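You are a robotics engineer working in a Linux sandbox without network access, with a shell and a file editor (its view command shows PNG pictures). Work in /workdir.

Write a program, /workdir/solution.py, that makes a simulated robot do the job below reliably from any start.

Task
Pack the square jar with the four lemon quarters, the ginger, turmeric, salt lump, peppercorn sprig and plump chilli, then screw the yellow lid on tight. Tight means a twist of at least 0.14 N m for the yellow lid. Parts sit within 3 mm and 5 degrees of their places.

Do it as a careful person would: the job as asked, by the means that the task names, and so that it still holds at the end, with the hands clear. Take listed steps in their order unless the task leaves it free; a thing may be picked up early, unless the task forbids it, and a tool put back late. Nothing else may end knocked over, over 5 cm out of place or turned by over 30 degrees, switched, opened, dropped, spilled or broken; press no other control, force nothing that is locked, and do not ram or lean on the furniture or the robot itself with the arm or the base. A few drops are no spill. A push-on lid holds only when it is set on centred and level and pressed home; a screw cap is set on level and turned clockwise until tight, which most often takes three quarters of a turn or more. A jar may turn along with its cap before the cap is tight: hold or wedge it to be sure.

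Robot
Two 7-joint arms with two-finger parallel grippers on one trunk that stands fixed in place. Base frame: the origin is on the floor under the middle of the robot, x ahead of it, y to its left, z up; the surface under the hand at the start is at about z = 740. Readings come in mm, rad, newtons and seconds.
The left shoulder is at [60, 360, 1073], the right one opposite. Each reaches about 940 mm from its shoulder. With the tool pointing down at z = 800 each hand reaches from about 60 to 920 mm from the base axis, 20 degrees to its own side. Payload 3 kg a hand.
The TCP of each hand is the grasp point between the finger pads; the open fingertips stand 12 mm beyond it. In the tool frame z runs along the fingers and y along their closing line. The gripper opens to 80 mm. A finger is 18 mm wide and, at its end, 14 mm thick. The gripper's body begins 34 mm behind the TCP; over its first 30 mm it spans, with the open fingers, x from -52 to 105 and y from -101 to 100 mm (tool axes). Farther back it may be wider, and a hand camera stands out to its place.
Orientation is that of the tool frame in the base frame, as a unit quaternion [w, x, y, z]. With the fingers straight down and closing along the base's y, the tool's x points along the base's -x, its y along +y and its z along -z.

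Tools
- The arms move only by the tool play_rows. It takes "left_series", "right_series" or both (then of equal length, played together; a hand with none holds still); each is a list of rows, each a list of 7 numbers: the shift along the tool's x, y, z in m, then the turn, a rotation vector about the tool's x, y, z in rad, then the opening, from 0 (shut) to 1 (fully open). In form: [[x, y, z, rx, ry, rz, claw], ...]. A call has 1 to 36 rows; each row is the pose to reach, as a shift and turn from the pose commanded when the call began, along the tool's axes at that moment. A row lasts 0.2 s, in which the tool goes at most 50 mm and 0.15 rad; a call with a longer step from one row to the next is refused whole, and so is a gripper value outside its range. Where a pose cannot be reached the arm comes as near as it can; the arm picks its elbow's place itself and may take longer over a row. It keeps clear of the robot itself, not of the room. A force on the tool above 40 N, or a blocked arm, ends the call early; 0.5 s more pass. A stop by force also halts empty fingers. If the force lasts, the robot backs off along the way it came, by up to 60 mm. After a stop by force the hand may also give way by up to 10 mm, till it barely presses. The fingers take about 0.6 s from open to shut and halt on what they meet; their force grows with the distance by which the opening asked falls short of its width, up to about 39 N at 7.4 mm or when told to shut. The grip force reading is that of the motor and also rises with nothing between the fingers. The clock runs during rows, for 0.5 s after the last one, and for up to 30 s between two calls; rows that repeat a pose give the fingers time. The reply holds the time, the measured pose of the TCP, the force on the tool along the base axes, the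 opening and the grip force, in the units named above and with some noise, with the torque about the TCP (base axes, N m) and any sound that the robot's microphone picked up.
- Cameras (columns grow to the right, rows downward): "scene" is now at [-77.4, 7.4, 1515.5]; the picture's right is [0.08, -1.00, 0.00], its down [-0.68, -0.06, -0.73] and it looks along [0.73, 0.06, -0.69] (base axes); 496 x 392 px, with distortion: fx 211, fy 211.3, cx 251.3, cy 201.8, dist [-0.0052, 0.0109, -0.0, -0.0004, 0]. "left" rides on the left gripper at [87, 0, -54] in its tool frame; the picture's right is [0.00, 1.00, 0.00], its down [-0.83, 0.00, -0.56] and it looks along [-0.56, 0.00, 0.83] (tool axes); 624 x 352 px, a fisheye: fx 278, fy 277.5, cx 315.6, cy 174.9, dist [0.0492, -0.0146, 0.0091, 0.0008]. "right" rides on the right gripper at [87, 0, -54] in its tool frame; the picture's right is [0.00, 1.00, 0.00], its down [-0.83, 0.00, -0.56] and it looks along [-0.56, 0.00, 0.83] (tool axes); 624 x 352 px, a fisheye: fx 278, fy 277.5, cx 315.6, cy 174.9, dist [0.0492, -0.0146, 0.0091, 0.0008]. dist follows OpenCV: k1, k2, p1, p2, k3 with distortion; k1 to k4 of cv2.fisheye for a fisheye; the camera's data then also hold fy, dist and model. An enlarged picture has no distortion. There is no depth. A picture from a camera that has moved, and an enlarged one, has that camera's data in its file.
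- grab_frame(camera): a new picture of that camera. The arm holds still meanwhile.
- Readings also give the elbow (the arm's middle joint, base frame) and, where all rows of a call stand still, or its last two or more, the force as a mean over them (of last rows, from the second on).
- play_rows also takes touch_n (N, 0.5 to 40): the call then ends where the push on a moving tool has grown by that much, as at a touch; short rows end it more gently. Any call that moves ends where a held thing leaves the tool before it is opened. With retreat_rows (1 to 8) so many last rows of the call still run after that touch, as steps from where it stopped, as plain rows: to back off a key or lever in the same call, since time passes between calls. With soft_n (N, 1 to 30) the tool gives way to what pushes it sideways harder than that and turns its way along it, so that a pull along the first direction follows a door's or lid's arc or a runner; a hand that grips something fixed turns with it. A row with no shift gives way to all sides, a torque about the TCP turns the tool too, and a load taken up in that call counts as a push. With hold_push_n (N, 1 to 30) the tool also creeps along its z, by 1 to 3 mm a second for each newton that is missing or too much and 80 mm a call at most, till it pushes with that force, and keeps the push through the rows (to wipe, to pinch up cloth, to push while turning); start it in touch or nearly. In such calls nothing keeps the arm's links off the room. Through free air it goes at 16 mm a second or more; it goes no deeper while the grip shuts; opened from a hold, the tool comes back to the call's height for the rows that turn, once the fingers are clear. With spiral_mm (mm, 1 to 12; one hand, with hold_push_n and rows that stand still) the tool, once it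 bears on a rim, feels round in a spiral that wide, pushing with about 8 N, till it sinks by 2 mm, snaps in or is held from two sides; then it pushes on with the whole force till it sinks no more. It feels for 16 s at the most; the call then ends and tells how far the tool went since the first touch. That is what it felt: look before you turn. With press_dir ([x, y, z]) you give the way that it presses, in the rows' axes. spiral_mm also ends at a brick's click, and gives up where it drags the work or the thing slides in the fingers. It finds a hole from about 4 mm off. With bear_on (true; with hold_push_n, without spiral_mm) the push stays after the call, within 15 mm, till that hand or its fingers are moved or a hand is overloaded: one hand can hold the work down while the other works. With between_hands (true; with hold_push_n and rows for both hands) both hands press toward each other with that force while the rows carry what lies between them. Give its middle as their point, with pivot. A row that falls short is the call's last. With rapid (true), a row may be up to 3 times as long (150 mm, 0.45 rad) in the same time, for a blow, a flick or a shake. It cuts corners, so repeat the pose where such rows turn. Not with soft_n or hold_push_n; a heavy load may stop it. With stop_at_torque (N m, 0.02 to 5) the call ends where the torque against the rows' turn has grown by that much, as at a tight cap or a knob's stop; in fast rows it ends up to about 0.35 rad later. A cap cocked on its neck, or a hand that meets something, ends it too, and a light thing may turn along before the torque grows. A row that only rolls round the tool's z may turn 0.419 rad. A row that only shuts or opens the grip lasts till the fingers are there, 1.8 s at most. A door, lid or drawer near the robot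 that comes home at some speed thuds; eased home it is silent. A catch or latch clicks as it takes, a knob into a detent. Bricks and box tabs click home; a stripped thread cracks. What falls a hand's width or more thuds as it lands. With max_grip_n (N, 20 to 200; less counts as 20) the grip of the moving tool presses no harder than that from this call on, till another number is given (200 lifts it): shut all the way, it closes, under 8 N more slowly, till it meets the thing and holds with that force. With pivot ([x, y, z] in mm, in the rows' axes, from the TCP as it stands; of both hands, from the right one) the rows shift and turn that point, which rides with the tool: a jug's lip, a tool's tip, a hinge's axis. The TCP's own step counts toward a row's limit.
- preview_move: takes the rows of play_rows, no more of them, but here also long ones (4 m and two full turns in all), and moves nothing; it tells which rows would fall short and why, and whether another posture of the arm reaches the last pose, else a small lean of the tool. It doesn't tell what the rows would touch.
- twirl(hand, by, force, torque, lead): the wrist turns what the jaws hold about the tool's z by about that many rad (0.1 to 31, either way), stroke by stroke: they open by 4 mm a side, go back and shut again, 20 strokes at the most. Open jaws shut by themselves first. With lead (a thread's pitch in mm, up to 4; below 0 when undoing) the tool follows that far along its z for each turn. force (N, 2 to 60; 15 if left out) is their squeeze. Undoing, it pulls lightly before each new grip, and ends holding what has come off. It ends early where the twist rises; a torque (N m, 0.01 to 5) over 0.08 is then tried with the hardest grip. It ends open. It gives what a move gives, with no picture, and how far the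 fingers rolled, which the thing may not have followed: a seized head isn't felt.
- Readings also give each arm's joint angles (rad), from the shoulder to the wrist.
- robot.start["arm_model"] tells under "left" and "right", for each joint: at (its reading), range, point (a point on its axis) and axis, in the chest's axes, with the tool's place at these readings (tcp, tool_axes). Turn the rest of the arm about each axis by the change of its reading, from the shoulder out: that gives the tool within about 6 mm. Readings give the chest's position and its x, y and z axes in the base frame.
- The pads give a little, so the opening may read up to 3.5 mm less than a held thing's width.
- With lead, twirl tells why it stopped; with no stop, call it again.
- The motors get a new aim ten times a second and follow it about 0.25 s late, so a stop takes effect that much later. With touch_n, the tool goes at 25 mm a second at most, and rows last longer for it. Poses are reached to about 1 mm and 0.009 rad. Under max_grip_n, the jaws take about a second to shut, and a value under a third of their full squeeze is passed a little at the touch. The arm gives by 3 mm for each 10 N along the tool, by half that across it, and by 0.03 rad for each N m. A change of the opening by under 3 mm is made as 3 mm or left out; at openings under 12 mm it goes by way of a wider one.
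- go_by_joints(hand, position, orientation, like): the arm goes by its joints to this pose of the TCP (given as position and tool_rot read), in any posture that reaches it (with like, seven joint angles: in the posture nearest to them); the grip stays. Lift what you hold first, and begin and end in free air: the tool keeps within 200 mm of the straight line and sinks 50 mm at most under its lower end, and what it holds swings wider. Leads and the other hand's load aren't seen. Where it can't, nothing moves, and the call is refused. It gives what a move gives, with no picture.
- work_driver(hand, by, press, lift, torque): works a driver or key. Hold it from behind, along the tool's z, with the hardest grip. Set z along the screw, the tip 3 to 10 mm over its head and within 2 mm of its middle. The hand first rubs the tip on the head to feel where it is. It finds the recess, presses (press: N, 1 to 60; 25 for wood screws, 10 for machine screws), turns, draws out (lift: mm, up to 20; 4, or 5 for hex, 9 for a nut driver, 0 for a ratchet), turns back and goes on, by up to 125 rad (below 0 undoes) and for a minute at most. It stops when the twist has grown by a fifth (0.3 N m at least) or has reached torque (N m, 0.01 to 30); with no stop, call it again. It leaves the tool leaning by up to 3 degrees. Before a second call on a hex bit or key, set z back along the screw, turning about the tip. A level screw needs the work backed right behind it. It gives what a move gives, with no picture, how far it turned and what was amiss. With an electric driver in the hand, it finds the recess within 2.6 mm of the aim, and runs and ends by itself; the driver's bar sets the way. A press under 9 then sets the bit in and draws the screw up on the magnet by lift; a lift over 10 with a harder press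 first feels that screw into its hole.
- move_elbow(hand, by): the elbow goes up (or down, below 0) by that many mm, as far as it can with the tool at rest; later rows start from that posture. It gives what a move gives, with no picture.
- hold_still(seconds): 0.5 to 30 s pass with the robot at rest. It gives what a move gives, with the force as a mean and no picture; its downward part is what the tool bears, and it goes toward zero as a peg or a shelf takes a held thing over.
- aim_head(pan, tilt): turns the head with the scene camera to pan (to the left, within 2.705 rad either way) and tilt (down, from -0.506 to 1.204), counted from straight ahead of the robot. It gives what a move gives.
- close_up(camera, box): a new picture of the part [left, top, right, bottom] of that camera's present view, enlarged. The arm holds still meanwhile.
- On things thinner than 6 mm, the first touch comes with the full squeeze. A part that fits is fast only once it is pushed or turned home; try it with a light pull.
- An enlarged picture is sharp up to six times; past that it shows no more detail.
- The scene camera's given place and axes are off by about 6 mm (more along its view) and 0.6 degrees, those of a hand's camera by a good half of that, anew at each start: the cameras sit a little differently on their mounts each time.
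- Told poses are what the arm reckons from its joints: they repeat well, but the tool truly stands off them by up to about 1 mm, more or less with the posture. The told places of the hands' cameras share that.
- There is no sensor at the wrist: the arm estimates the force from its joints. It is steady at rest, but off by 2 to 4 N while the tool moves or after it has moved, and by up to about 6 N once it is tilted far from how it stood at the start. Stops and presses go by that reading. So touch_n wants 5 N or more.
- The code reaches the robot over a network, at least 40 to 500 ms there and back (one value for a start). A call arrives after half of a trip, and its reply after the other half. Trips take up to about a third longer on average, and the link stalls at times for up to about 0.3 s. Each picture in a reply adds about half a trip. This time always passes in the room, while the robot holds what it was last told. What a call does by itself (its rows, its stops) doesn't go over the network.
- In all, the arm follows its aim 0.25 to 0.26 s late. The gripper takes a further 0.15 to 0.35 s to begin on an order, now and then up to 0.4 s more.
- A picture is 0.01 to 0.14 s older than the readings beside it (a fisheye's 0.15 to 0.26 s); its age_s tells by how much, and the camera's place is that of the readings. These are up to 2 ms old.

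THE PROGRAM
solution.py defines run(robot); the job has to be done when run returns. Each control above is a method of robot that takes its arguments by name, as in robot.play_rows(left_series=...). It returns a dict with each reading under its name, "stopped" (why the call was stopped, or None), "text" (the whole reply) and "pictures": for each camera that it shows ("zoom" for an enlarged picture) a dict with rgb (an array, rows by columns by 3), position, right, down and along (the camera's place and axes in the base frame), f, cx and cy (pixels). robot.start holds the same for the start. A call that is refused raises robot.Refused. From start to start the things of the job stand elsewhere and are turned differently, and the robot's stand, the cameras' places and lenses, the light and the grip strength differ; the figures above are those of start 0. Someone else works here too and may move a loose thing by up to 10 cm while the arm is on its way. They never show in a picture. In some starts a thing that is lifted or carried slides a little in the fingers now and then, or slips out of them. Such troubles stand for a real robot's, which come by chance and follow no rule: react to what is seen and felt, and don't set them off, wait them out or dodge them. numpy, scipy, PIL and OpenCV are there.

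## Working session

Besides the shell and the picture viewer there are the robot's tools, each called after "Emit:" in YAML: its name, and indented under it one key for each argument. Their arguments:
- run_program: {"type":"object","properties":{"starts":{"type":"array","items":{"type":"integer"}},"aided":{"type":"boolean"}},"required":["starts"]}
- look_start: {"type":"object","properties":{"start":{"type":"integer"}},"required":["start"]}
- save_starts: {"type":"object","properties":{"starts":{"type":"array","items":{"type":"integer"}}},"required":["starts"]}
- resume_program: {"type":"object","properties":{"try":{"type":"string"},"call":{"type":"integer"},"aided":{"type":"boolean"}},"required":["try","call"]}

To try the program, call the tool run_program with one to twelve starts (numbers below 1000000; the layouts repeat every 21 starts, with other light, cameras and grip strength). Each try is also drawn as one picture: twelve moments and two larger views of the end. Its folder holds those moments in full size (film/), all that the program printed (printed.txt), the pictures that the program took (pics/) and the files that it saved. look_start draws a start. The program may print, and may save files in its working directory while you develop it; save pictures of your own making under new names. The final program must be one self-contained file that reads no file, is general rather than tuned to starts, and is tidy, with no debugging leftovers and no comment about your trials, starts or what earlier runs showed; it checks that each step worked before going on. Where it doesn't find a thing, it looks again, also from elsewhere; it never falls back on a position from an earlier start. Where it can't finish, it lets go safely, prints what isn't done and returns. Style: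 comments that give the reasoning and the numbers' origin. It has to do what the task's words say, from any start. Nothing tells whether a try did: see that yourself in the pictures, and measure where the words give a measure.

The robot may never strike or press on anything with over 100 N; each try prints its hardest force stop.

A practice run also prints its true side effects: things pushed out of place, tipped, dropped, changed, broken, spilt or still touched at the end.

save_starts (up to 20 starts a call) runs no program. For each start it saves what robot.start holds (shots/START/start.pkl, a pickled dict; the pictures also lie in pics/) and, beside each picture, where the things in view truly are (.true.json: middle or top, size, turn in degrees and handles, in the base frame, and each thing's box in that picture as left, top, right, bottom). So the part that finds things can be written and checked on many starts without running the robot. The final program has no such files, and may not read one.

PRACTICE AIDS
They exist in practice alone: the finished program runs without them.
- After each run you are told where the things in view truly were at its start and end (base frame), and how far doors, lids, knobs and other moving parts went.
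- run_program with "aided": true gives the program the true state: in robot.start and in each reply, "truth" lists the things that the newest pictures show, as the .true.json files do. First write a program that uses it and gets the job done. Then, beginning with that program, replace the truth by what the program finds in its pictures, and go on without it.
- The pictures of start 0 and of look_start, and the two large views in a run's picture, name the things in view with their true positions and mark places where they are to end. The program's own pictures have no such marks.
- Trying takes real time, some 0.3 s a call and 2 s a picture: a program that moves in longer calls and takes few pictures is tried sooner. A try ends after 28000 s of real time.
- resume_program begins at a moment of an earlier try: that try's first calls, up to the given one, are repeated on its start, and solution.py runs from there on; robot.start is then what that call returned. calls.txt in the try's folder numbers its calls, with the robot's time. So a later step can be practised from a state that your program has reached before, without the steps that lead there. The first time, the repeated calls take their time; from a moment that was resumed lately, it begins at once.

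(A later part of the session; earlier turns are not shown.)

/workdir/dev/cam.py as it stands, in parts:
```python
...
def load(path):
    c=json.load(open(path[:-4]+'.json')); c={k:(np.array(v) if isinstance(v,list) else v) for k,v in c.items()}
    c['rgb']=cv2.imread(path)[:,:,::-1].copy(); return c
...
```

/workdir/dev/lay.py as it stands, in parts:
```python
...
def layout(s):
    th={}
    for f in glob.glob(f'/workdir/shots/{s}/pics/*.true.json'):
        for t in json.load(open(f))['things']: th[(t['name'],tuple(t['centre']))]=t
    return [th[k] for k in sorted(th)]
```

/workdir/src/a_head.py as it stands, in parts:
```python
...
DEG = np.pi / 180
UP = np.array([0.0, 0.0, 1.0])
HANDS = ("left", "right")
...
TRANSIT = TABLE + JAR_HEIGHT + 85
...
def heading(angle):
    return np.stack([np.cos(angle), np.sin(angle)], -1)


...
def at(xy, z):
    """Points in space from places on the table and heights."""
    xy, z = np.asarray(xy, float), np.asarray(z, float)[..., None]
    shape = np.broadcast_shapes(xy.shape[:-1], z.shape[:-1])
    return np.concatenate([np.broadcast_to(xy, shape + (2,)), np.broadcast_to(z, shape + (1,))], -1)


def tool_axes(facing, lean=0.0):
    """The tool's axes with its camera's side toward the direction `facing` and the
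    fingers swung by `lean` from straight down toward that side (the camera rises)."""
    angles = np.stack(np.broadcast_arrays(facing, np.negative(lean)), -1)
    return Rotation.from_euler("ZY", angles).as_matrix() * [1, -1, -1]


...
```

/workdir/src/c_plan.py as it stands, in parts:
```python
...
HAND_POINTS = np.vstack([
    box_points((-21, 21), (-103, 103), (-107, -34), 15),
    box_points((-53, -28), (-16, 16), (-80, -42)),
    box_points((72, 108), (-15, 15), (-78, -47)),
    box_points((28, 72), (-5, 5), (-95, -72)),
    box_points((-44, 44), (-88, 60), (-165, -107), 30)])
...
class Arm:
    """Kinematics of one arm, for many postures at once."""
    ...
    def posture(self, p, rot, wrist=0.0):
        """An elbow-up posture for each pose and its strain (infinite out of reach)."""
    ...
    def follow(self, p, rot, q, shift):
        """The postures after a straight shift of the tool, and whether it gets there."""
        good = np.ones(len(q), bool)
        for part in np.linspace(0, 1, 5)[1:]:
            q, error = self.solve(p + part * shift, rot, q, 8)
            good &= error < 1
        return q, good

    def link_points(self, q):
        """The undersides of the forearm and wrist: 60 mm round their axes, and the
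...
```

```bash
cd /workdir && ls && ls dev src runs && cat src/a_head.py && cat src/c_plan.py
```

```text
dev
pics
runs
shots
solution.py
src
start0
tab.py
tab2.py
dev:
base.py
cam.py
e1.py
ex.py
kin.py
lay.py
mont.py
t.py

runs:
002_start1
004_start0
005_start0
006_start0
007_start0
008_start0
009_start0
010_start0

src:
a_head.py
c_plan.py
"""Pack a square jar with nine pieces of fruit and spice and screw its lid on.

The pieces are as long as the jar's mouth is wide, so each is gripped with the hand
leaning one way and let go with it leaning the other: it enters end first. The hand
is 200 mm wide and the jar is taller than the fingers are long, so the jar is set
aside where it is in the way, and put back at the end. One hand holds the jar while
the other turns the lid. Lengths are in mm and angles in rad, in the base frame.
"""
from dataclasses import dataclass, field

import cv2
import numpy as np
from scipy import ndimage, optimize
from scipy.spatial import cKDTree
from scipy.spatial.transform import Rotation

DEG = np.pi / 180
UP = np.array([0.0, 0.0, 1.0])
HANDS = ("left", "right")

# Sizes of the things, measured in pictures from the hand cameras.
TABLE = 740.0
BOARD_HALF, BOARD_THICK = np.array([110.0, 85.0]), 10.0
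JAR_HEIGHT, JAR_HALF = 128.0, 29.0
JAR_CORNER = 37.0                    # from the axis to a rounded corner
LID_RADIUS, LID_HEIGHT = 29.5, 16.0
PIECE_HEIGHT = 19.0                  # the tallest; the flattest is 15
WANTED = {"lemon": 4, "ginger": 1, "turmeric": 1, "salt": 1, "peppercorn": 1, "chilli": 1}

# The part of the table that is searched: all of it that an arm can reach.
AREA = (520.0, 1000.0, -220.0, 600.0)
# Above this the hand, and what it holds, passes over the jar.
TRANSIT = TABLE + JAR_HEIGHT + 85


class Trouble(Exception):
    """A step went wrong; looking again and retrying may mend it."""


@dataclass
class Thing:
    """Something that lies or stands on the table."""
    name: str
    xy: np.ndarray
    floor: float = TABLE     # height of what it rests on
    angle: float = 0.0       # direction of its long axis, or of a side
    length: float = 0.0
    width: float = 0.0


@dataclass
class World:
    """What was last seen on the table."""
    jar: Thing = None
    lid: Thing = None
    pieces: list = field(default_factory=list)
    boards: list = field(default_factory=list)

    def board_gap(self, xy):
        """Distance to the nearest board's edge, below zero on a board."""
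        gap = np.full(np.shape(xy)[:-1], 1e3)
        for board in self.boards:
            out = np.abs((xy - board.xy) @ turn2(board.angle)) - BOARD_HALF
            gap = np.minimum(gap, norm(np.maximum(out, 0)) + np.minimum(out.max(-1), 0))
        return gap

    def floor(self, xy, margin=0.0):
        return TABLE + BOARD_THICK * (self.board_gap(xy) < margin)

    def height(self, xy, margin, ignore=None):
        """Top of whatever, apart from the jar, lies within margin of these points."""
        top = self.floor(xy, margin)
        for thing in self.pieces + [self.lid]:
            if thing is None or thing is ignore:
                continue
            local = np.abs((xy - thing.xy) @ turn2(thing.angle))
            local[..., 0] = np.maximum(local[..., 0] - (thing.length - thing.width) / 2, 0)
            tall = LID_HEIGHT if thing is self.lid else PIECE_HEIGHT
            near = norm(local) < thing.width / 2 + margin
            top = np.where(near, np.maximum(top, thing.floor + tall), top)
        return top


def norm(v):
    return np.linalg.norm(v, axis=-1)


def heading(angle):
    return np.stack([np.cos(angle), np.sin(angle)], -1)


def azimuth(v):
    return np.arctan2(v[..., 1], v[..., 0])


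def turn2(angle):
    c, s = np.cos(angle), np.sin(angle)
    return np.array([[c, -s], [s, c]])


def wrap(angle, period=2 * np.pi):
    return (angle + period / 2) % period - period / 2


def at(xy, z):
    """Points in space from places on the table and heights."""
    xy, z = np.asarray(xy, float), np.asarray(z, float)[..., None]
    shape = np.broadcast_shapes(xy.shape[:-1], z.shape[:-1])
    return np.concatenate([np.broadcast_to(xy, shape + (2,)), np.broadcast_to(z, shape + (1,))], -1)


def tool_axes(facing, lean=0.0):
    """The tool's axes with its camera's side toward the direction `facing` and the
    fingers swung by `lean` from straight down toward that side (the camera rises)."""
    angles = np.stack(np.broadcast_arrays(facing, np.negative(lean)), -1)
    return Rotation.from_euler("ZY", angles).as_matrix() * [1, -1, -1]


def tip_drop(lean):
    """How far a fingertip's lowest corner is under the TCP (12 beyond it, 18 wide)."""
    return 12 * np.cos(lean) + 9 * np.abs(np.sin(lean))


def combinations(*values):
    return [v.ravel() for v in np.meshgrid(*values, indexing="ij")]


# ---------------------------------------------------------------- reach and room

def box_points(x, y, z, step=12):
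    ticks = [np.linspace(a, b, int(np.ceil((b - a) / step)) + 1) for a, b in (x, y, z)]
    points = np.stack(combinations(*ticks), -1)
    return points[((points == points.min(0)) | (points == points.max(0))).any(1)]


# The hand in its own frame, as the other hand's camera shows it: body, the box on
# its back, camera, the camera's bracket, and the wrist's last link with its handle.
HAND_POINTS = np.vstack([
    box_points((-21, 21), (-103, 103), (-107, -34), 15),
    box_points((-53, -28), (-16, 16), (-80, -42)),
    box_points((72, 108), (-15, 15), (-78, -47)),
    box_points((28, 72), (-5, 5), (-95, -72)),
    box_points((-44, 44), (-88, 60), (-165, -107), 30)])


def finger_points(opening):
    """The fingers' ends, 14 mm thick, and their knuckles, 25 mm thick."""
    one = np.vstack([box_points((-9, 9), (0, 14), (-7, 12), 9),
                     box_points((-10, 10), (14, 25), (-34, -22))]) + [0, opening / 2, 0]
    return np.vstack([one, one * [1, -1, 1]])


class Arm:
    """Kinematics of one arm, for many postures at once."""

    # Elbow up and half bent, wrist straight: far from every limit.
    EASY = np.array([0.0, 0.7, 0.0, 1.5, 0.0, 0.7, -0.8])
    STRETCHED = 0.56    # the elbow is straight at 0.47; this leaves 1 mm of reach

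    def __init__(self, model, reading):
        chest, axes = np.array(reading["chest position"]), np.array(reading["chest axes"])
        self.zero = np.array(model["at"])
        self.low, self.high = np.array(model["range"]).T + [[0.04], [-0.04]]
        self.low[3] = self.STRETCHED
        self.points = np.array(model["point"]) @ axes + chest
        self.axes = np.array(model["axis"]) @ axes
        self.axes /= norm(self.axes)[:, None]
        self.cross = np.cross(np.eye(3), self.axes[:, None])
        self.tcp = np.array(model["tcp"]) @ axes + chest
        self.tool = (np.array(model["tool_axes"]) @ axes).T
        self.shoulder = self.points[0, :2]
        self.mirror = np.sign(self.axes[0, 2])

    def forward(self, q):
        """TCP, tool axes, and each joint's point and axis."""
        rot, shift = np.tile(np.eye(3), (len(q), 1, 1)), np.zeros((len(q), 3))
        points, axes = np.empty((2, len(q), 7, 3))
        for i, k in enumerate(self.cross):
            angle = (q[:, i] - self.zero[i])[:, None, None]
            points[:, i], axes[:, i] = rot @ self.points[i] + shift, rot @ self.axes[i]
            rot = rot @ (np.eye(3) + np.sin(angle) * k + (1 - np.cos(angle)) * k @ k)
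            shift = points[:, i] - rot @ self.points[i]
        return rot @ self.tcp + shift, rot @ self.tool, points, axes

    def solve(self, p, rot, q, steps):
        """Least joint motion toward the poses, which is how the robot follows rows.
        Gives the postures and what is left of the error (300 mm count as 1 rad)."""
        q, free = q.copy(), np.ones(q.shape)
        for _ in range(steps):
            here, tool, points, axes = self.forward(q)
            twist = Rotation.from_matrix(rot @ tool.transpose(0, 2, 1)).as_rotvec()
            error = np.hstack([(p - here) / 300, twist])
            jac = np.dstack([np.cross(axes, here[:, None] - points) / 300, axes]) * free[..., None]
            gram = jac.transpose(0, 2, 1) @ jac + 1e-3 * np.eye(6)
            step = (jac @ np.linalg.solve(gram, error[..., None]))[..., 0]
            q += step * np.minimum(1, 0.3 / (np.abs(step).max(1, keepdims=True) + 1e-9))
            free = np.where((q < self.low) | (q > self.high), 0.2, 1.0)
            q = np.clip(q, self.low, self.high)
        return q, 300 * norm(error)

    def strain(self, q):
        """Grows near the joints' limits, at full stretch and with the elbow swung out."""
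        room = np.minimum(q - self.low, self.high - q)
        return (np.maximum(1 - room / 0.35, 0) ** 2).sum(1) + 0.3 * q[:, 2] ** 2 + 0.1 * q[:, 4] ** 2

    def posture(self, p, rot, wrist=0.0):
        """An elbow-up posture for each pose and its strain (infinite out of reach)."""
        toward = azimuth(p[:, :2] - self.shoulder)
        facing = azimuth(rot[:, :, 1]) + np.pi / 2
        q = np.tile(self.EASY, (len(p), 1))
        q[:, 0], q[:, 4] = self.mirror * toward, wrist
        q[:, 6] += wrap(self.mirror * (toward + np.pi - facing) - q[:, 6])
        q, error = self.solve(p, rot, np.clip(q, self.low, self.high), 45)
        return q, np.where(error < 0.5, self.strain(q), np.inf)

    def follow(self, p, rot, q, shift):
        """The postures after a straight shift of the tool, and whether it gets there."""
        good = np.ones(len(q), bool)
        for part in np.linspace(0, 1, 5)[1:]:
            q, error = self.solve(p + part * shift, rot, q, 8)
            good &= error < 1
        return q, good

    def link_points(self, q):
        """The undersides of the forearm and wrist: 60 mm round their axes, and the
        wrist's housing, which stands out 130 mm to one side."""
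        _, _, points, axes = self.forward(q)
        elbow, wrist = points[:, 3], points[:, 5]
        middles = [wrist, wrist + 70 * self.mirror * axes[:, 5], points[:, 6] + 100 * self.mirror * -axes[:, 6],
                   0.8 * wrist + 0.2 * elbow, 0.6 * wrist + 0.4 * elbow]
        ring = heading(np.arange(8) * np.pi / 4)
        shell = np.vstack([at(60 * ring, 0), at(42 * ring, -42), [[0, 0, -60]]])
        return (np.stack(middles, 1)[:, :, None] + shell).reshape(len(q), -1, 3)


@dataclass
class Pose:
    """One way to place a hand, with the posture that it is approached in from above."""
    hand: str
    p: np.ndarray
    facing: float
    lean: float
    q: np.ndarray
    cost: float
    low: np.ndarray      # where hand and arm are lower than the jar's top

    @property
    def rot(self):
        return tool_axes(self.facing, self.lean)

    @property
    def above(self):
        return at(self.p[:2], TRANSIT)

    def clears(self, spots):
        """Whether the jar could stand at these places; 6 mm for errors of sight."""
        return cKDTree(self.low).query(spots)[0] > JAR_CORNER + 6 if len(self.low) else np.ones(len(spots), bool)


def place_hand(arm, hand, world, p, facing, lean, cost, opening=None, target=None, wrist=0.0):
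    """Of the given poses, those that the arm reaches from above without touching
    anything that lies on the table, the best first."""
    p, rot = np.broadcast_to(p, (len(facing), 3)), tool_axes(facing, lean)
    q, strain = arm.posture(p, rot, wrist)
    poses = []
    keep = np.flatnonzero(np.isfinite(strain))
    if not len(keep):
        return poses
    high, good = arm.follow(p[keep], rot[keep], q[keep], (TRANSIT - p[keep, 2:]) * UP)
    for i, q_high, links in zip(keep[good], high[good], arm.link_points(q[keep])[good]):
        points = np.vstack([HAND_POINTS @ rot[i].T + p[i], links])
        low = points[points[:, 2] < TABLE + BOARD_THICK + PIECE_HEIGHT + 3]
        if (low[:, 2] < world.height(low[:, :2], 6) + 3).any():
            continue
        if opening:
            fingers = finger_points(opening) @ rot[i].T + p[i]
            if (fingers[:, 2] < world.height(fingers[:, :2], 2, ignore=target) - 1).any():
                continue
            points = np.vstack([points, fingers])
        points = points[points[:, 2] < TABLE + BOARD_THICK + JAR_HEIGHT + 4, :2]
        poses.append(Pose(hand, p[i], facing[i], lean[i], q_high, cost[i] + strain[i], points))
    return sorted(poses, key=lambda pose: pose.cost)
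```

```bash
cd /workdir && cat dev/cam.py dev/lay.py dev/t.py dev/base.py dev/mont.py; cat solution.py | tail -120
```

```text
import numpy as np, cv2, json, pickle
def load(path):
    c=json.load(open(path[:-4]+'.json')); c={k:(np.array(v) if isinstance(v,list) else v) for k,v in c.items()}
    c['rgb']=cv2.imread(path)[:,:,::-1].copy(); return c
def project(c,P):
    P=np.asarray(P,float); d=P-c['position']; x=d@c['right']; y=d@c['down']; z=d@c['along']
    fy=c.get('fy',c['f'])
    if c.get('model')=='fisheye':
        r=np.hypot(x,y)+1e-9; th=np.arctan2(r,z); k=c['dist']; t2=th*th
        s=th*(1+t2*(k[0]+t2*(k[1]+t2*(k[2]+t2*k[3]))))/r; u,v=x*s,y*s
    else:
        z=np.maximum(z,1e-3); u,v=x/z,y/z
        if 'dist' in c:
            k=c['dist']; r2=u*u+v*v; s=1+r2*(k[0]+r2*(k[1]+r2*k[4])); u,v=u*s+2*k[2]*u*v+k[3]*(r2+2*u*u),v*s+k[2]*(r2+2*v*v)+2*k[3]*u*v
    return np.stack([c['cx']+c['f']*u,c['cy']+fy*v],-1)
def ortho(c,x0,y0,z,half,res):
    g=np.arange(-half,half,res); X,Y=np.meshgrid(x0+g,y0+g,indexing='ij')
    uv=project(c,np.stack([X,Y,np.full_like(X,z)],-1)).astype(np.float32)
    return cv2.remap(c['rgb'],uv[...,0],uv[...,1],cv2.INTER_LINEAR)
def grid(im,res,step=10):
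    im=im.copy(); n=im.shape[0]; 
    for k in range(-50,51):
        p=int(round(n/2+k*step/res))
        if 0<=p<n:
            im[p,::4]=(0,255,255) if k else (255,0,255); im[::4,p]=(0,255,255) if k else (255,0,255)
    return im
import json,glob
def layout(s):
    th={}
    for f in glob.glob(f'/workdir/shots/{s}/pics/*.true.json'):
        for t in json.load(open(f))['things']: th[(t['name'],tuple(t['centre']))]=t
    return [th[k] for k in sorted(th)]
import pickle,time,sys
sys.path.insert(0,'/workdir/dev')
exec(open('/workdir/src/a_head.py').read()+open('/workdir/src/c_plan.py').read())
np.set_printoptions(precision=2,suppress=True,linewidth=160)
d=pickle.load(open(f'/workdir/shots/0/start.pkl','rb'))
A={h:Arm(d['arm_model'][h],d) for h in HANDS}
for h in HANDS:
    a=A[h]; P,R,pts,ax=a.forward(np.array([d[h+'_joint angles']])); print(P,R[0].ravel()); print(pts[0,5],ax[0,5]*a.mirror, pts[0,6]-100*a.mirror*ax[0,6])
w=World()
for h,jar in (('left',[752,125]),('left',[830,101]),('right',[752,125]),('right',[830,101]),('right',[730,280])):
    az=azimuth(np.array(jar)-A[h].shoulder)
    f,l=combinations(np.arange(-60,61,15)*DEG+az+np.pi,np.array([-35,-45,-50])*DEG)
    t=time.time(); ps=place_hand(A[h],h,w,at(jar,888),f,l,0*f); 
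    print(h,jar,len(ps),round(time.time()-t,2))
    for p in ps[:2]+[p for p in ps if p.lean<-49*DEG][:1]: print('   ',round(wrap(p.facing-az-np.pi)/DEG),round(p.lean/DEG),p.q,round(p.cost,2))
for jar in ([752,125],[800,105],[830,101],[700,200]):
  for wr in (0,1.4):
    f=np.array([45,60,75,90,112,125])*DEG
    ps=place_hand(A['right'],'right',w,at(jar-13*heading(f),808),f,87*DEG+0*f,0*f,wrist=wr)
    print(jar,wr,[(round(p.facing/DEG),round(p.cost,2),round(p.q[4],1),round(p.q[6],1)) for p in ps])
import numpy as np, cv2, pickle, time
from scipy.spatial.transform import Rotation as Rot

def quat_R(q):
    return Rot.from_quat([q[1], q[2], q[3], q[0]]).as_matrix()
def Rz(a):
    return Rot.from_rotvec([0, 0, a]).as_matrix()
def Ry(a):
    return Rot.from_rotvec([0, a, 0]).as_matrix()
DOWN = np.diag([-1., 1., -1.])
def down(yaw=0., pitch=0.):
    """pitch>0: fingers lean forward (away from the camera side)"""
    return Rz(yaw) @ Ry(-pitch) @ DOWN

class Bot:
    def __init__(s, robot):
        s.r = robot; s.last = robot.start; s.claw = {h: robot.start[h+'_gripper_width']/80 for h in ('left','right')}
        s.claw = {h: min(1., max(0., c)) for h, c in s.claw.items()}
    def pose(s, h):
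        return np.array(s.last[h+'_position'], float), quat_R(s.last[h+'_tool_rot'])
    def note(s, rep):
        if 'left_position' in rep: s.last = rep
        return rep
    def rows(s, h, pts, claw=None, step=40., turn=.13):
        p0, R0 = s.pose(h); c = s.claw[h] if claw is None else claw
        out = []; pa, Ra = p0, R0
        for pb, Rb in pts:
            pb = np.array(pb, float); Rb = Ra if Rb is None else Rb
            w = Rot.from_matrix(Ra.T @ Rb).as_rotvec()
            n = max(1, int(np.ceil(max(np.linalg.norm(pb-pa)/step, np.linalg.norm(w)/turn))))
            for i in range(1, n+1):
                p = pa + (pb-pa)*i/n; R = Ra @ Rot.from_rotvec(w*i/n).as_matrix()
                out.append([*(R0.T @ (p-p0)/1000), *Rot.from_matrix(R0.T @ R).as_rotvec(), c])
            pa, Ra = pb, Rb
        s.claw[h] = c
        return [[float(x) for x in r] for r in out]
    def go(s, h, p, R=None, claw=None, step=40., turn=.13, hold=0, **kw):
        while True:
            rows = s.rows(h, [(p, R)], claw, step, turn)
            rows += [rows[-1]]*hold
            rep = s.note(s.r.play_rows(**{h+'_series': rows[:36]}, **kw))
            if rep['stopped']: print('  stopped:', rep['stopped'])
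            if len(rows) <= 36 or rep['stopped']: return rep
    def grip(s, h, claw, n=4, **kw):
        s.claw[h] = claw
        return s.note(s.r.play_rows(**{h+'_series': [[0,0,0,0,0,0,claw]]*n}, **kw))
def thing(rep, name):
    return [t for t in rep['truth'] if t['name'] == name]
import cv2,sys,numpy as np
out=sys.argv[1]; cols=int(sys.argv[2]); W=int(sys.argv[3]); fs=sys.argv[4:]
ims=[]
for f in fs:
    im=cv2.imread(f); s=W/im.shape[1]; im=cv2.resize(im,None,fx=s,fy=s,interpolation=cv2.INTER_AREA if s<1 else cv2.INTER_CUBIC)
    cv2.putText(im,'/'.join(f.split('/')[-3::2])[:-4],(3,14),0,.45,(255,255,0),1); ims.append(im)
rows=[]
for i in range(0,len(ims),cols):
    r=ims[i:i+cols]; H=max(a.shape[0] for a in r)
    row=np.zeros((H,W*cols,3),np.uint8)
    for j,a in enumerate(r): row[:a.shape[0],j*W:j*W+a.shape[1]]=a[:,:W]
    rows.append(row)
cv2.imwrite(out,np.vstack(rows))
import numpy as np, cv2, pickle, time
from scipy.spatial.transform import Rotation as Rot

def quat_R(q):
    return Rot.from_quat([q[1], q[2], q[3], q[0]]).as_matrix()
def Rz(a):
    return Rot.from_rotvec([0, 0, a]).as_matrix()
def Ry(a):
    return Rot.from_rotvec([0, a, 0]).as_matrix()
DOWN = np.diag([-1., 1., -1.])
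def down(yaw=0., pitch=0.):
    """pitch>0: fingers lean forward (away from the camera side)"""
    return Rz(yaw) @ Ry(-pitch) @ DOWN

class Bot:
    def __init__(s, robot):
        s.r = robot; s.last = robot.start; s.claw = {h: robot.start[h+'_gripper_width']/80 for h in ('left','right')}
        s.claw = {h: min(1., max(0., c)) for h, c in s.claw.items()}
    def pose(s, h):
        return np.array(s.last[h+'_position'], float), quat_R(s.last[h+'_tool_rot'])
    def note(s, rep):
        if 'left_position' in rep: s.last = rep
        return rep
    def rows(s, h, pts, claw=None, step=40., turn=.13):
        p0, R0 = s.pose(h); c = s.claw[h] if claw is None else claw
        out = []; pa, Ra = p0, R0
        for pb, Rb in pts:
            pb = np.array(pb, float); Rb = Ra if Rb is None else Rb
            w = Rot.from_matrix(Ra.T @ Rb).as_rotvec()
            n = max(1, int(np.ceil(max(np.linalg.norm(pb-pa)/step, np.linalg.norm(w)/turn))))
            for i in range(1, n+1):
                p = pa + (pb-pa)*i/n; R = Ra @ Rot.from_rotvec(w*i/n).as_matrix()
                out.append([*(R0.T @ (p-p0)/1000), *Rot.from_matrix(R0.T @ R).as_rotvec(), c])
            pa, Ra = pb, Rb
        s.claw[h] = c
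        return [[float(x) for x in r] for r in out]
    def go(s, h, p, R=None, claw=None, step=40., turn=.13, hold=0, **kw):
        while True:
            rows = s.rows(h, [(p, R)], claw, step, turn)
            rows += [rows[-1]]*hold
            rep = s.note(s.r.play_rows(**{h+'_series': rows[:36]}, **kw))
            if rep['stopped']: print('  stopped:', rep['stopped'])
            if len(rows) <= 36 or rep['stopped']: return rep
    def grip(s, h, claw, n=4, **kw):
        s.claw[h] = claw
        return s.note(s.r.play_rows(**{h+'_series': [[0,0,0,0,0,0,claw]]*n}, **kw))
def thing(rep, name):
    return [t for t in rep['truth'] if t['name'] == name]
class Arm:
    def __init__(s, model, chest):
        s.q0=np.array(model['at']); s.lim=np.array(model['range']); s.pt=np.array(model['point'])+chest
        s.ax=np.array(model['axis']); s.ax/=np.linalg.norm(s.ax,axis=1)[:,None]
        s.tcp=np.array(model['tcp'])+chest; s.R0=np.array(model['tool_axes']).T
        s.K=[np.array([[0,-a[2],a[1]],[a[2],0,-a[0]],[-a[1],a[0],0]]) for a in s.ax]
    def fk(s,q):
        R=np.eye(3); t=np.zeros(3); P=np.empty((7,3)); A=np.empty((7,3))
        for i,d in enumerate(q-s.q0):
            P[i]=R@s.pt[i]+t; A[i]=R@s.ax[i]
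            R=R@(np.eye(3)+np.sin(d)*s.K[i]+(1-np.cos(d))*s.K[i]@s.K[i]); t=P[i]-R@s.pt[i]
        return R@s.tcp+t, R@s.R0, P, A
    def ik(s,p,R,q,n=80):
        q=np.array(q,float)
        for _ in range(n):
            pc,Rc,P,A=s.fk(q)
            e=np.r_[(p-pc)/300,cv2.Rodrigues(R@Rc.T)[0].ravel()]
            if np.linalg.norm(e)<1e-3: break
            J=np.vstack([np.cross(A,pc-P).T/300,A.T])
            dq=J.T@np.linalg.solve(J@J.T+2e-3*np.eye(6),e)
            q=np.clip(q+dq*min(1,.3/np.abs(dq).max()),s.lim[:,0]+.03,s.lim[:,1]-.03)
        return q,np.linalg.norm(e)*300
def tool(head,lean,flip=True):
    return Rz(head)@Ry(-lean)@DOWN@Rz(np.pi*flip)
def brief(tag,r,h):
    t=r['text'].split('\n'); keys=('time_s','left_','right_','chest','head','left j','right j')
    extra=[l for l in t if not l.startswith(keys)]
    R=quat_R(r[h+'_tool_rot'])
    print(tag,r['time_s'],r[h+'_position'],'yaw %.1f'%np.degrees(np.arctan2(R[1,0],R[0,0])),'F',r[h+'_force'],'T',r[h+'_ft_torque'],'w',r[h+'_gripper_width'],r[h+'_gripper_force'],extra or '')
def quat(R):
    x,y,z,w=Rot.from_matrix(R).as_quat(); return [float(w),float(x),float(y),float(z)]
def joints(b,A,h,p,R,q):
    q,e=A[h].ik(np.array(p,float),R,q)
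    try:
        r=b.note(b.r.go_by_joints(hand=h,position=[float(x) for x in p],orientation=quat(R),like=q.tolist())); print(' want',np.round(q,2),round(e,1),r[h+'_joint angles']); brief('gbj',r,h)
    except b.r.Refused as x: print('refused',x)
def run(robot):
    b = Bot(robot); d=robot.start; L,Rr='left','right'; b.claw={L:0,Rr:0}
    def play(rows,**kw): return b.note(robot.play_rows(left_series=rows,**kw))
    def yaw(r):
        R=quat_R(r['left_tool_rot']); return np.degrees(np.arctan2(R[1,0],R[0,0]))
    b.grip(L,.9,n=1)
    for i in range(2): b.go(L,[753,125,871],down(np.radians(-50)))
    b.grip(L,0,n=1,max_grip_n=200)
    play([[0,0,0,0,0,.1*i,0] for i in range(1,9)])
    b.grip(L,.9,n=1)
    for i in range(2): b.go(L,[753,125,870.5],down(np.radians(-50)))
    b.grip(L,0,n=1,max_grip_n=200)
    cmd=130
    for k in range(29):
        a=3
        cmd-=a
        r=play([[0,0,0,0,0,np.radians(a)*i/3,0] for i in (1,2,3,3,3)])
        t=[(t['centre'][2],t['yaw']) for t in r['truth'] if t['name'] in('yellow lid','square jar')]
        if k%4==0: t=[(t['centre'][2],t['yaw']) for t in robot.grab_frame(camera=Rr)['truth'] if t['name'] in('yellow lid','square jar')]
        print(cmd,'%.1f'%yaw(r),r['left_position'][2],r['left_force'][2],'TL',r['left_ft_torque'][2],'TR',r['right_ft_torque'][2],t,[l for l in r['text'].split('\n') if 'heard' in l])
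    b.grip(L,1,n=1)
```

```bash
cd /workdir && ls shots/0/pics start0/pics runs/009_start0 runs/009_start0/pics | head -80; python3 dev/mont.py /tmp/m.png 2 800 shots/0/pics/000_scene.png shots/0/pics/000_right.png shots/8/pics/000_scene.png shots/8/pics/000_right.png; cat shots/0/pics/000_right.json; python3 - <<'E'
import sys; sys.path.insert(0,'dev')
from lay import *
for t in layout(0): print(t)
E
```

```text
runs/009_start0:
calls.txt
film
film.png
pics
printed.txt
solution.py

runs/009_start0/pics:
018_zoom.json
018_zoom.png
023_right.json
023_right.png
026_right.json
026_right.png
032_right.json
032_right.png
040_right.json
040_right.png
046_right.json
046_right.png
053_right.json
053_right.png

shots/0/pics:
000_left.json
000_left.png
000_left.true.json
000_right.json
000_right.png
000_right.true.json
000_scene.json
000_scene.png
000_scene.true.json

start0/pics:
000_left.json
000_left.png
000_right.json
000_right.png
000_scene.json
000_scene.png
{"position": [576.5, -159.7, 1119.4], "right": [-0.0014, 1.0, 0.0001], "down": [0.8271, 0.0011, 0.5621], "along": [0.5621, 0.0008, -0.8271], "f": 278.0, "cx": 315.6, "cy": 174.9, "fy": 277.5, "dist": [0.0492, -0.0146, 0.0091, 0.0008], "model": "fisheye", "age_s": 0.215}{'name': 'ginger knob', 'centre': [745.0, -6.0, 759.0], 'size': [28.0, 32.0, 19.0], 'yaw': -57.0, 'tilt': 3, 'foot_top_z': [749.0, 769.0], 'box': [160, 221, 175, 237]}
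{'name': 'lemon board', 'centre': [739.0, 334.0, 745.0], 'size': [170.0, 220.0, 10.0], 'yaw': -122.0, 'tilt': 0, 'foot_top_z': [740.0, 750.0], 'box': [277, 161, 417, 271]}
{'name': 'lemon quarter', 'centre': [670.0, 325.0, 759.0], 'size': [34.0, 34.0, 18.0], 'yaw': -62.0, 'tilt': 0, 'foot_top_z': [750.0, 768.0], 'box': [335, 187, 351, 209]}
{'name': 'lemon quarter', 'centre': [719.0, 388.0, 759.0], 'size': [34.0, 34.0, 18.0], 'yaw': -87.0, 'tilt': 0, 'foot_top_z': [750.0, 768.0], 'box': [367, 211, 386, 228]}
{'name': 'lemon quarter', 'centre': [752.0, 273.0, 759.0], 'size': [34.0, 34.0, 18.0], 'yaw': -95.0, 'tilt': 0, 'foot_top_z': [750.0, 768.0], 'box': [302, 226, 321, 242]}
{'name': 'lemon quarter', 'centre': [798.0, 333.0, 759.0], 'size': [34.0, 34.0, 18.0], 'yaw': -70.0, 'tilt': 0, 'foot_top_z': [750.0, 768.0], 'box': [336, 243, 351, 258]}
{'name': 'peppercorn sprig', 'centre': [868.0, -17.0, 757.0], 'size': [36.0, 38.0, 15.0], 'yaw': -47.0, 'tilt': 0, 'foot_top_z': [750.0, 765.0]}
{'name': 'plump chilli', 'centre': [858.0, -113.0, 757.0], 'size': [32.0, 31.0, 16.0], 'yaw': -50.0, 'tilt': 49, 'foot_top_z': [735.0, 779.0], 'box': [140, 255, 149, 266]}
{'name': 'rock salt lump', 'centre': [804.0, -56.0, 759.0], 'size': [26.0, 25.0, 19.0], 'yaw': -132.0, 'tilt': 0, 'foot_top_z': [750.0, 769.0], 'box': [150, 241, 163, 253]}
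{'name': 'spice board', 'centre': [805.0, -55.0, 745.0], 'size': [170.0, 220.0, 10.0], 'yaw': -97.0, 'tilt': 0, 'foot_top_z': [740.0, 750.0], 'box': [112, 198, 200, 277]}
{'name': 'square jar', 'centre': [752.0, 125.0, 804.0], 'size': [58.0, 58.0, 128.0], 'yaw': -89.0, 'tilt': 0, 'foot_top_z': [740.0, 868.0], 'box': [200, 216, 251, 295]}
{'name': 'turmeric finger', 'centre': [740.0, -90.0, 758.0], 'size': [29.0, 30.0, 16.0], 'yaw': -42.0, 'tilt': 3, 'foot_top_z': [748.0, 767.0], 'box': [125, 216, 138, 232]}
{'name': 'yellow lid', 'centre': [637.0, 146.0, 748.0], 'size': [59.0, 59.0, 16.0], 'yaw': -103.0, 'tilt': 0, 'foot_top_z': [740.0, 756.0], 'box': [213, 161, 251, 198]}
```

View /tmp/m.png

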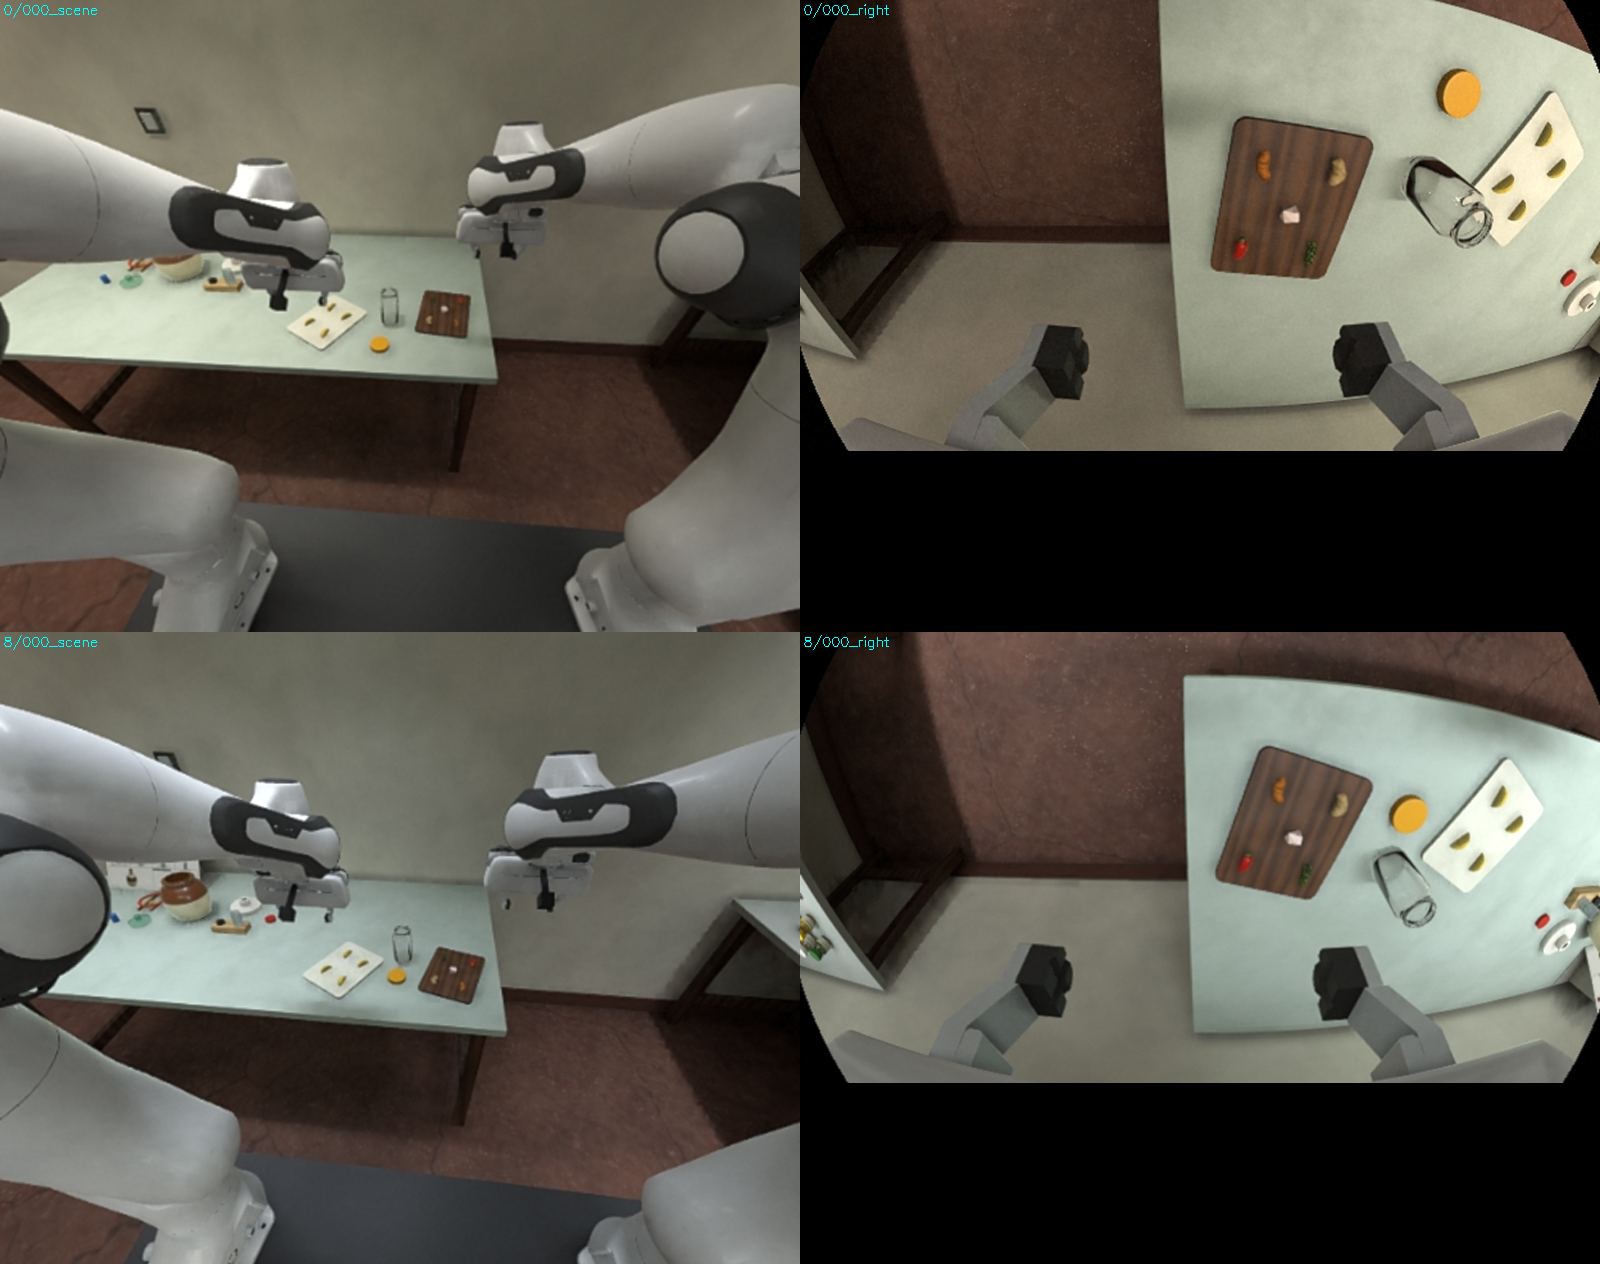

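```bash
cd /workdir && cat > dev/t2.py <<'E'
import pickle,time,sys
sys.path.insert(0,'/workdir/dev')
exec(open('/workdir/src/a_head.py').read()+open('/workdir/src/c_plan.py').read())
np.set_printoptions(precision=2,suppress=True,linewidth=160)
d=pickle.load(open(f'/workdir/shots/0/start.pkl','rb'))
A={h:Arm(d['arm_model'][h],d) for h in HANDS}
a=A['right']
print(a.low,a.high,a.mirror, A['left'].mirror)
print(a.points, a.axes)
for jar in ([752,125],[800,105],[830,101],[700,200],[700,100],[650,100]):
    f=np.array([0,22,45,60,75,90,112,125])*DEG
    for lean in (87,75,60):
        p=at(jar-13*heading(f),808); rot=tool_axes(f,lean*DEG+0*f)
        q,s=a.posture(p,rot,1.4)
        hi,good=a.follow(p,rot,q,(TRANSIT-p[:,2:])*UP)
        lp=a.link_points(q)[:,:,2].min(1)
        hp=np.array([(HAND_POINTS@r.T+pp)[:,2].min() for r,pp in zip(rot,p)])
        print(jar,lean,' '.join('%d:%.1f%s/%d/%d'%(ff/DEG,ss,'+' if g else '-',l,h) for ff,ss,g,l,h in zip(f,s,good,lp,hp)))
E
python3 dev/t2.py
```

```text
[-2.82 -1.69 -2.82  0.56 -2.82 -0.54 -3.61] [2.82 1.69 2.82 3.   2.82 3.08 2.04] 1.0 -1.0
[[  60.1 -360.1 1072.9]
 [  60.1 -360.1 1072.9]
 [ 140.9 -339.1 1377.7]
 [ 216.1 -313.1 1355.9]
 [ 579.  -187.8 1273. ]
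 [ 579.  -187.8 1273. ]
 [ 662.1 -158.7 1166. ]] [[ 0.    0.    1.  ]
 [-0.25  0.97  0.  ]
 [ 0.26  0.07  0.96]
 [-0.32  0.95  0.02]
 [ 0.86  0.3  -0.41]
 [-0.33  0.94 -0.  ]
 [ 0.   -0.   -1.  ]]
[752, 125] 87 0:1.6+/758/757 22:inf-/1043/757 45:inf-/731/757 59:inf-/949/757 75:inf-/917/757 90:0.4+/758/757 112:inf-/794/757 125:inf-/800/757
[752, 125] 75 0:1.5+/776/767 22:1.6-/696/767 45:inf-/725/767 59:inf-/803/767 75:inf-/932/767 90:0.2+/799/767 112:inf-/803/767 125:inf-/796/767
[752, 125] 60 0:0.9+/759/783 22:1.5+/783/783 45:1.4+/783/783 59:1.5+/783/783 75:inf-/880/783 90:0.2+/847/783 112:inf-/823/783 125:inf-/800/783
[800, 105] 87 0:1.6+/758/757 22:inf-/1067/757 45:inf-/774/757 59:inf-/948/757 75:inf-/910/757 90:inf-/772/757 112:inf-/804/757 125:inf-/805/757
[800, 105] 75 0:1.5+/777/767 22:3.2-/725/767 45:inf+/720/767 59:inf-/879/767 75:inf-/982/767 90:inf-/806/767 112:inf-/804/767 125:inf-/794/767
[800, 105] 60 0:1.1+/758/783 22:1.1+/783/783 45:1.2+/783/783 59:inf+/815/783 75:inf-/931/783 90:inf+/841/783 112:inf-/804/783 125:inf-/784/783
[830, 101] 87 0:1.7+/758/757 22:inf-/1101/757 45:inf-/821/757 59:inf-/951/757 75:inf-/889/757 90:inf-/729/757 112:inf-/808/757 125:inf-/808/757
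[830, 101] 75 0:1.5+/772/767 22:inf+/748/767 45:inf-/808/767 59:inf-/925/767 75:inf-/1005/767 90:inf-/815/767 112:inf-/803/767 125:inf-/793/767
[830, 101] 60 0:1.4+/759/783 22:1.1+/778/783 45:1.4+/783/783 59:inf-/868/783 75:inf-/965/783 90:inf-/823/783 112:inf-/793/783 125:inf-/775/783
[700, 200] 87 0:1.5+/758/757 22:inf-/760/757 45:inf-/1032/757 59:inf-/974/757 75:inf-/926/757 90:0.3+/758/757 112:inf-/789/757 125:inf-/799/757
[700, 200] 75 0:1.5+/762/767 22:3.1+/725/767 45:inf-/726/767 59:inf+/717/767 75:inf-/895/767 90:0.3+/799/767 112:inf-/805/767 125:inf-/800/767
[700, 200] 60 0:0.9+/769/783 22:0.3+/775/783 45:1.5+/783/783 59:1.2+/783/783 75:inf-/838/783 90:0.2+/847/783 112:inf-/832/783 125:inf-/808/783
[700, 100] 87 0:1.6+/758/757 22:inf-/999/757 45:inf-/969/757 59:inf-/921/757 75:inf-/892/757 90:0.3+/758/757 112:inf+/755/757 125:inf-/784/757
[700, 100] 75 0:1.5+/796/767 22:inf-/713/767 45:inf-/951/767 59:2.4+/725/767 75:inf-/864/767 90:0.3+/799/767 112:0.3+/799/767 125:inf-/796/767
[700, 100] 60 0:0.6+/755/783 22:1.1+/767/783 45:inf+/783/783 59:1.3+/783/783 75:inf-/820/783 90:0.2+/847/783 112:0.1+/847/783 125:inf-/832/783
[650, 100] 87 0:1.6+/758/757 22:inf-/965/757 45:inf-/940/757 59:inf-/904/757 75:inf-/884/757 90:0.3+/758/757 112:0.2+/758/757 125:inf+/762/757
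[650, 100] 75 0:1.5+/795/767 22:inf-/719/767 45:inf-/926/767 59:inf-/726/767 75:inf-/805/767 90:0.3+/799/767 112:0.2+/799/767 125:0.4+/799/767
[650, 100] 60 0:0.5+/755/783 22:inf+/755/783 45:inf-/785/783 59:1.8+/783/783 75:2.0+/783/783 90:0.2+/847/783 112:0.1+/847/783 125:0.1+/847/783
```

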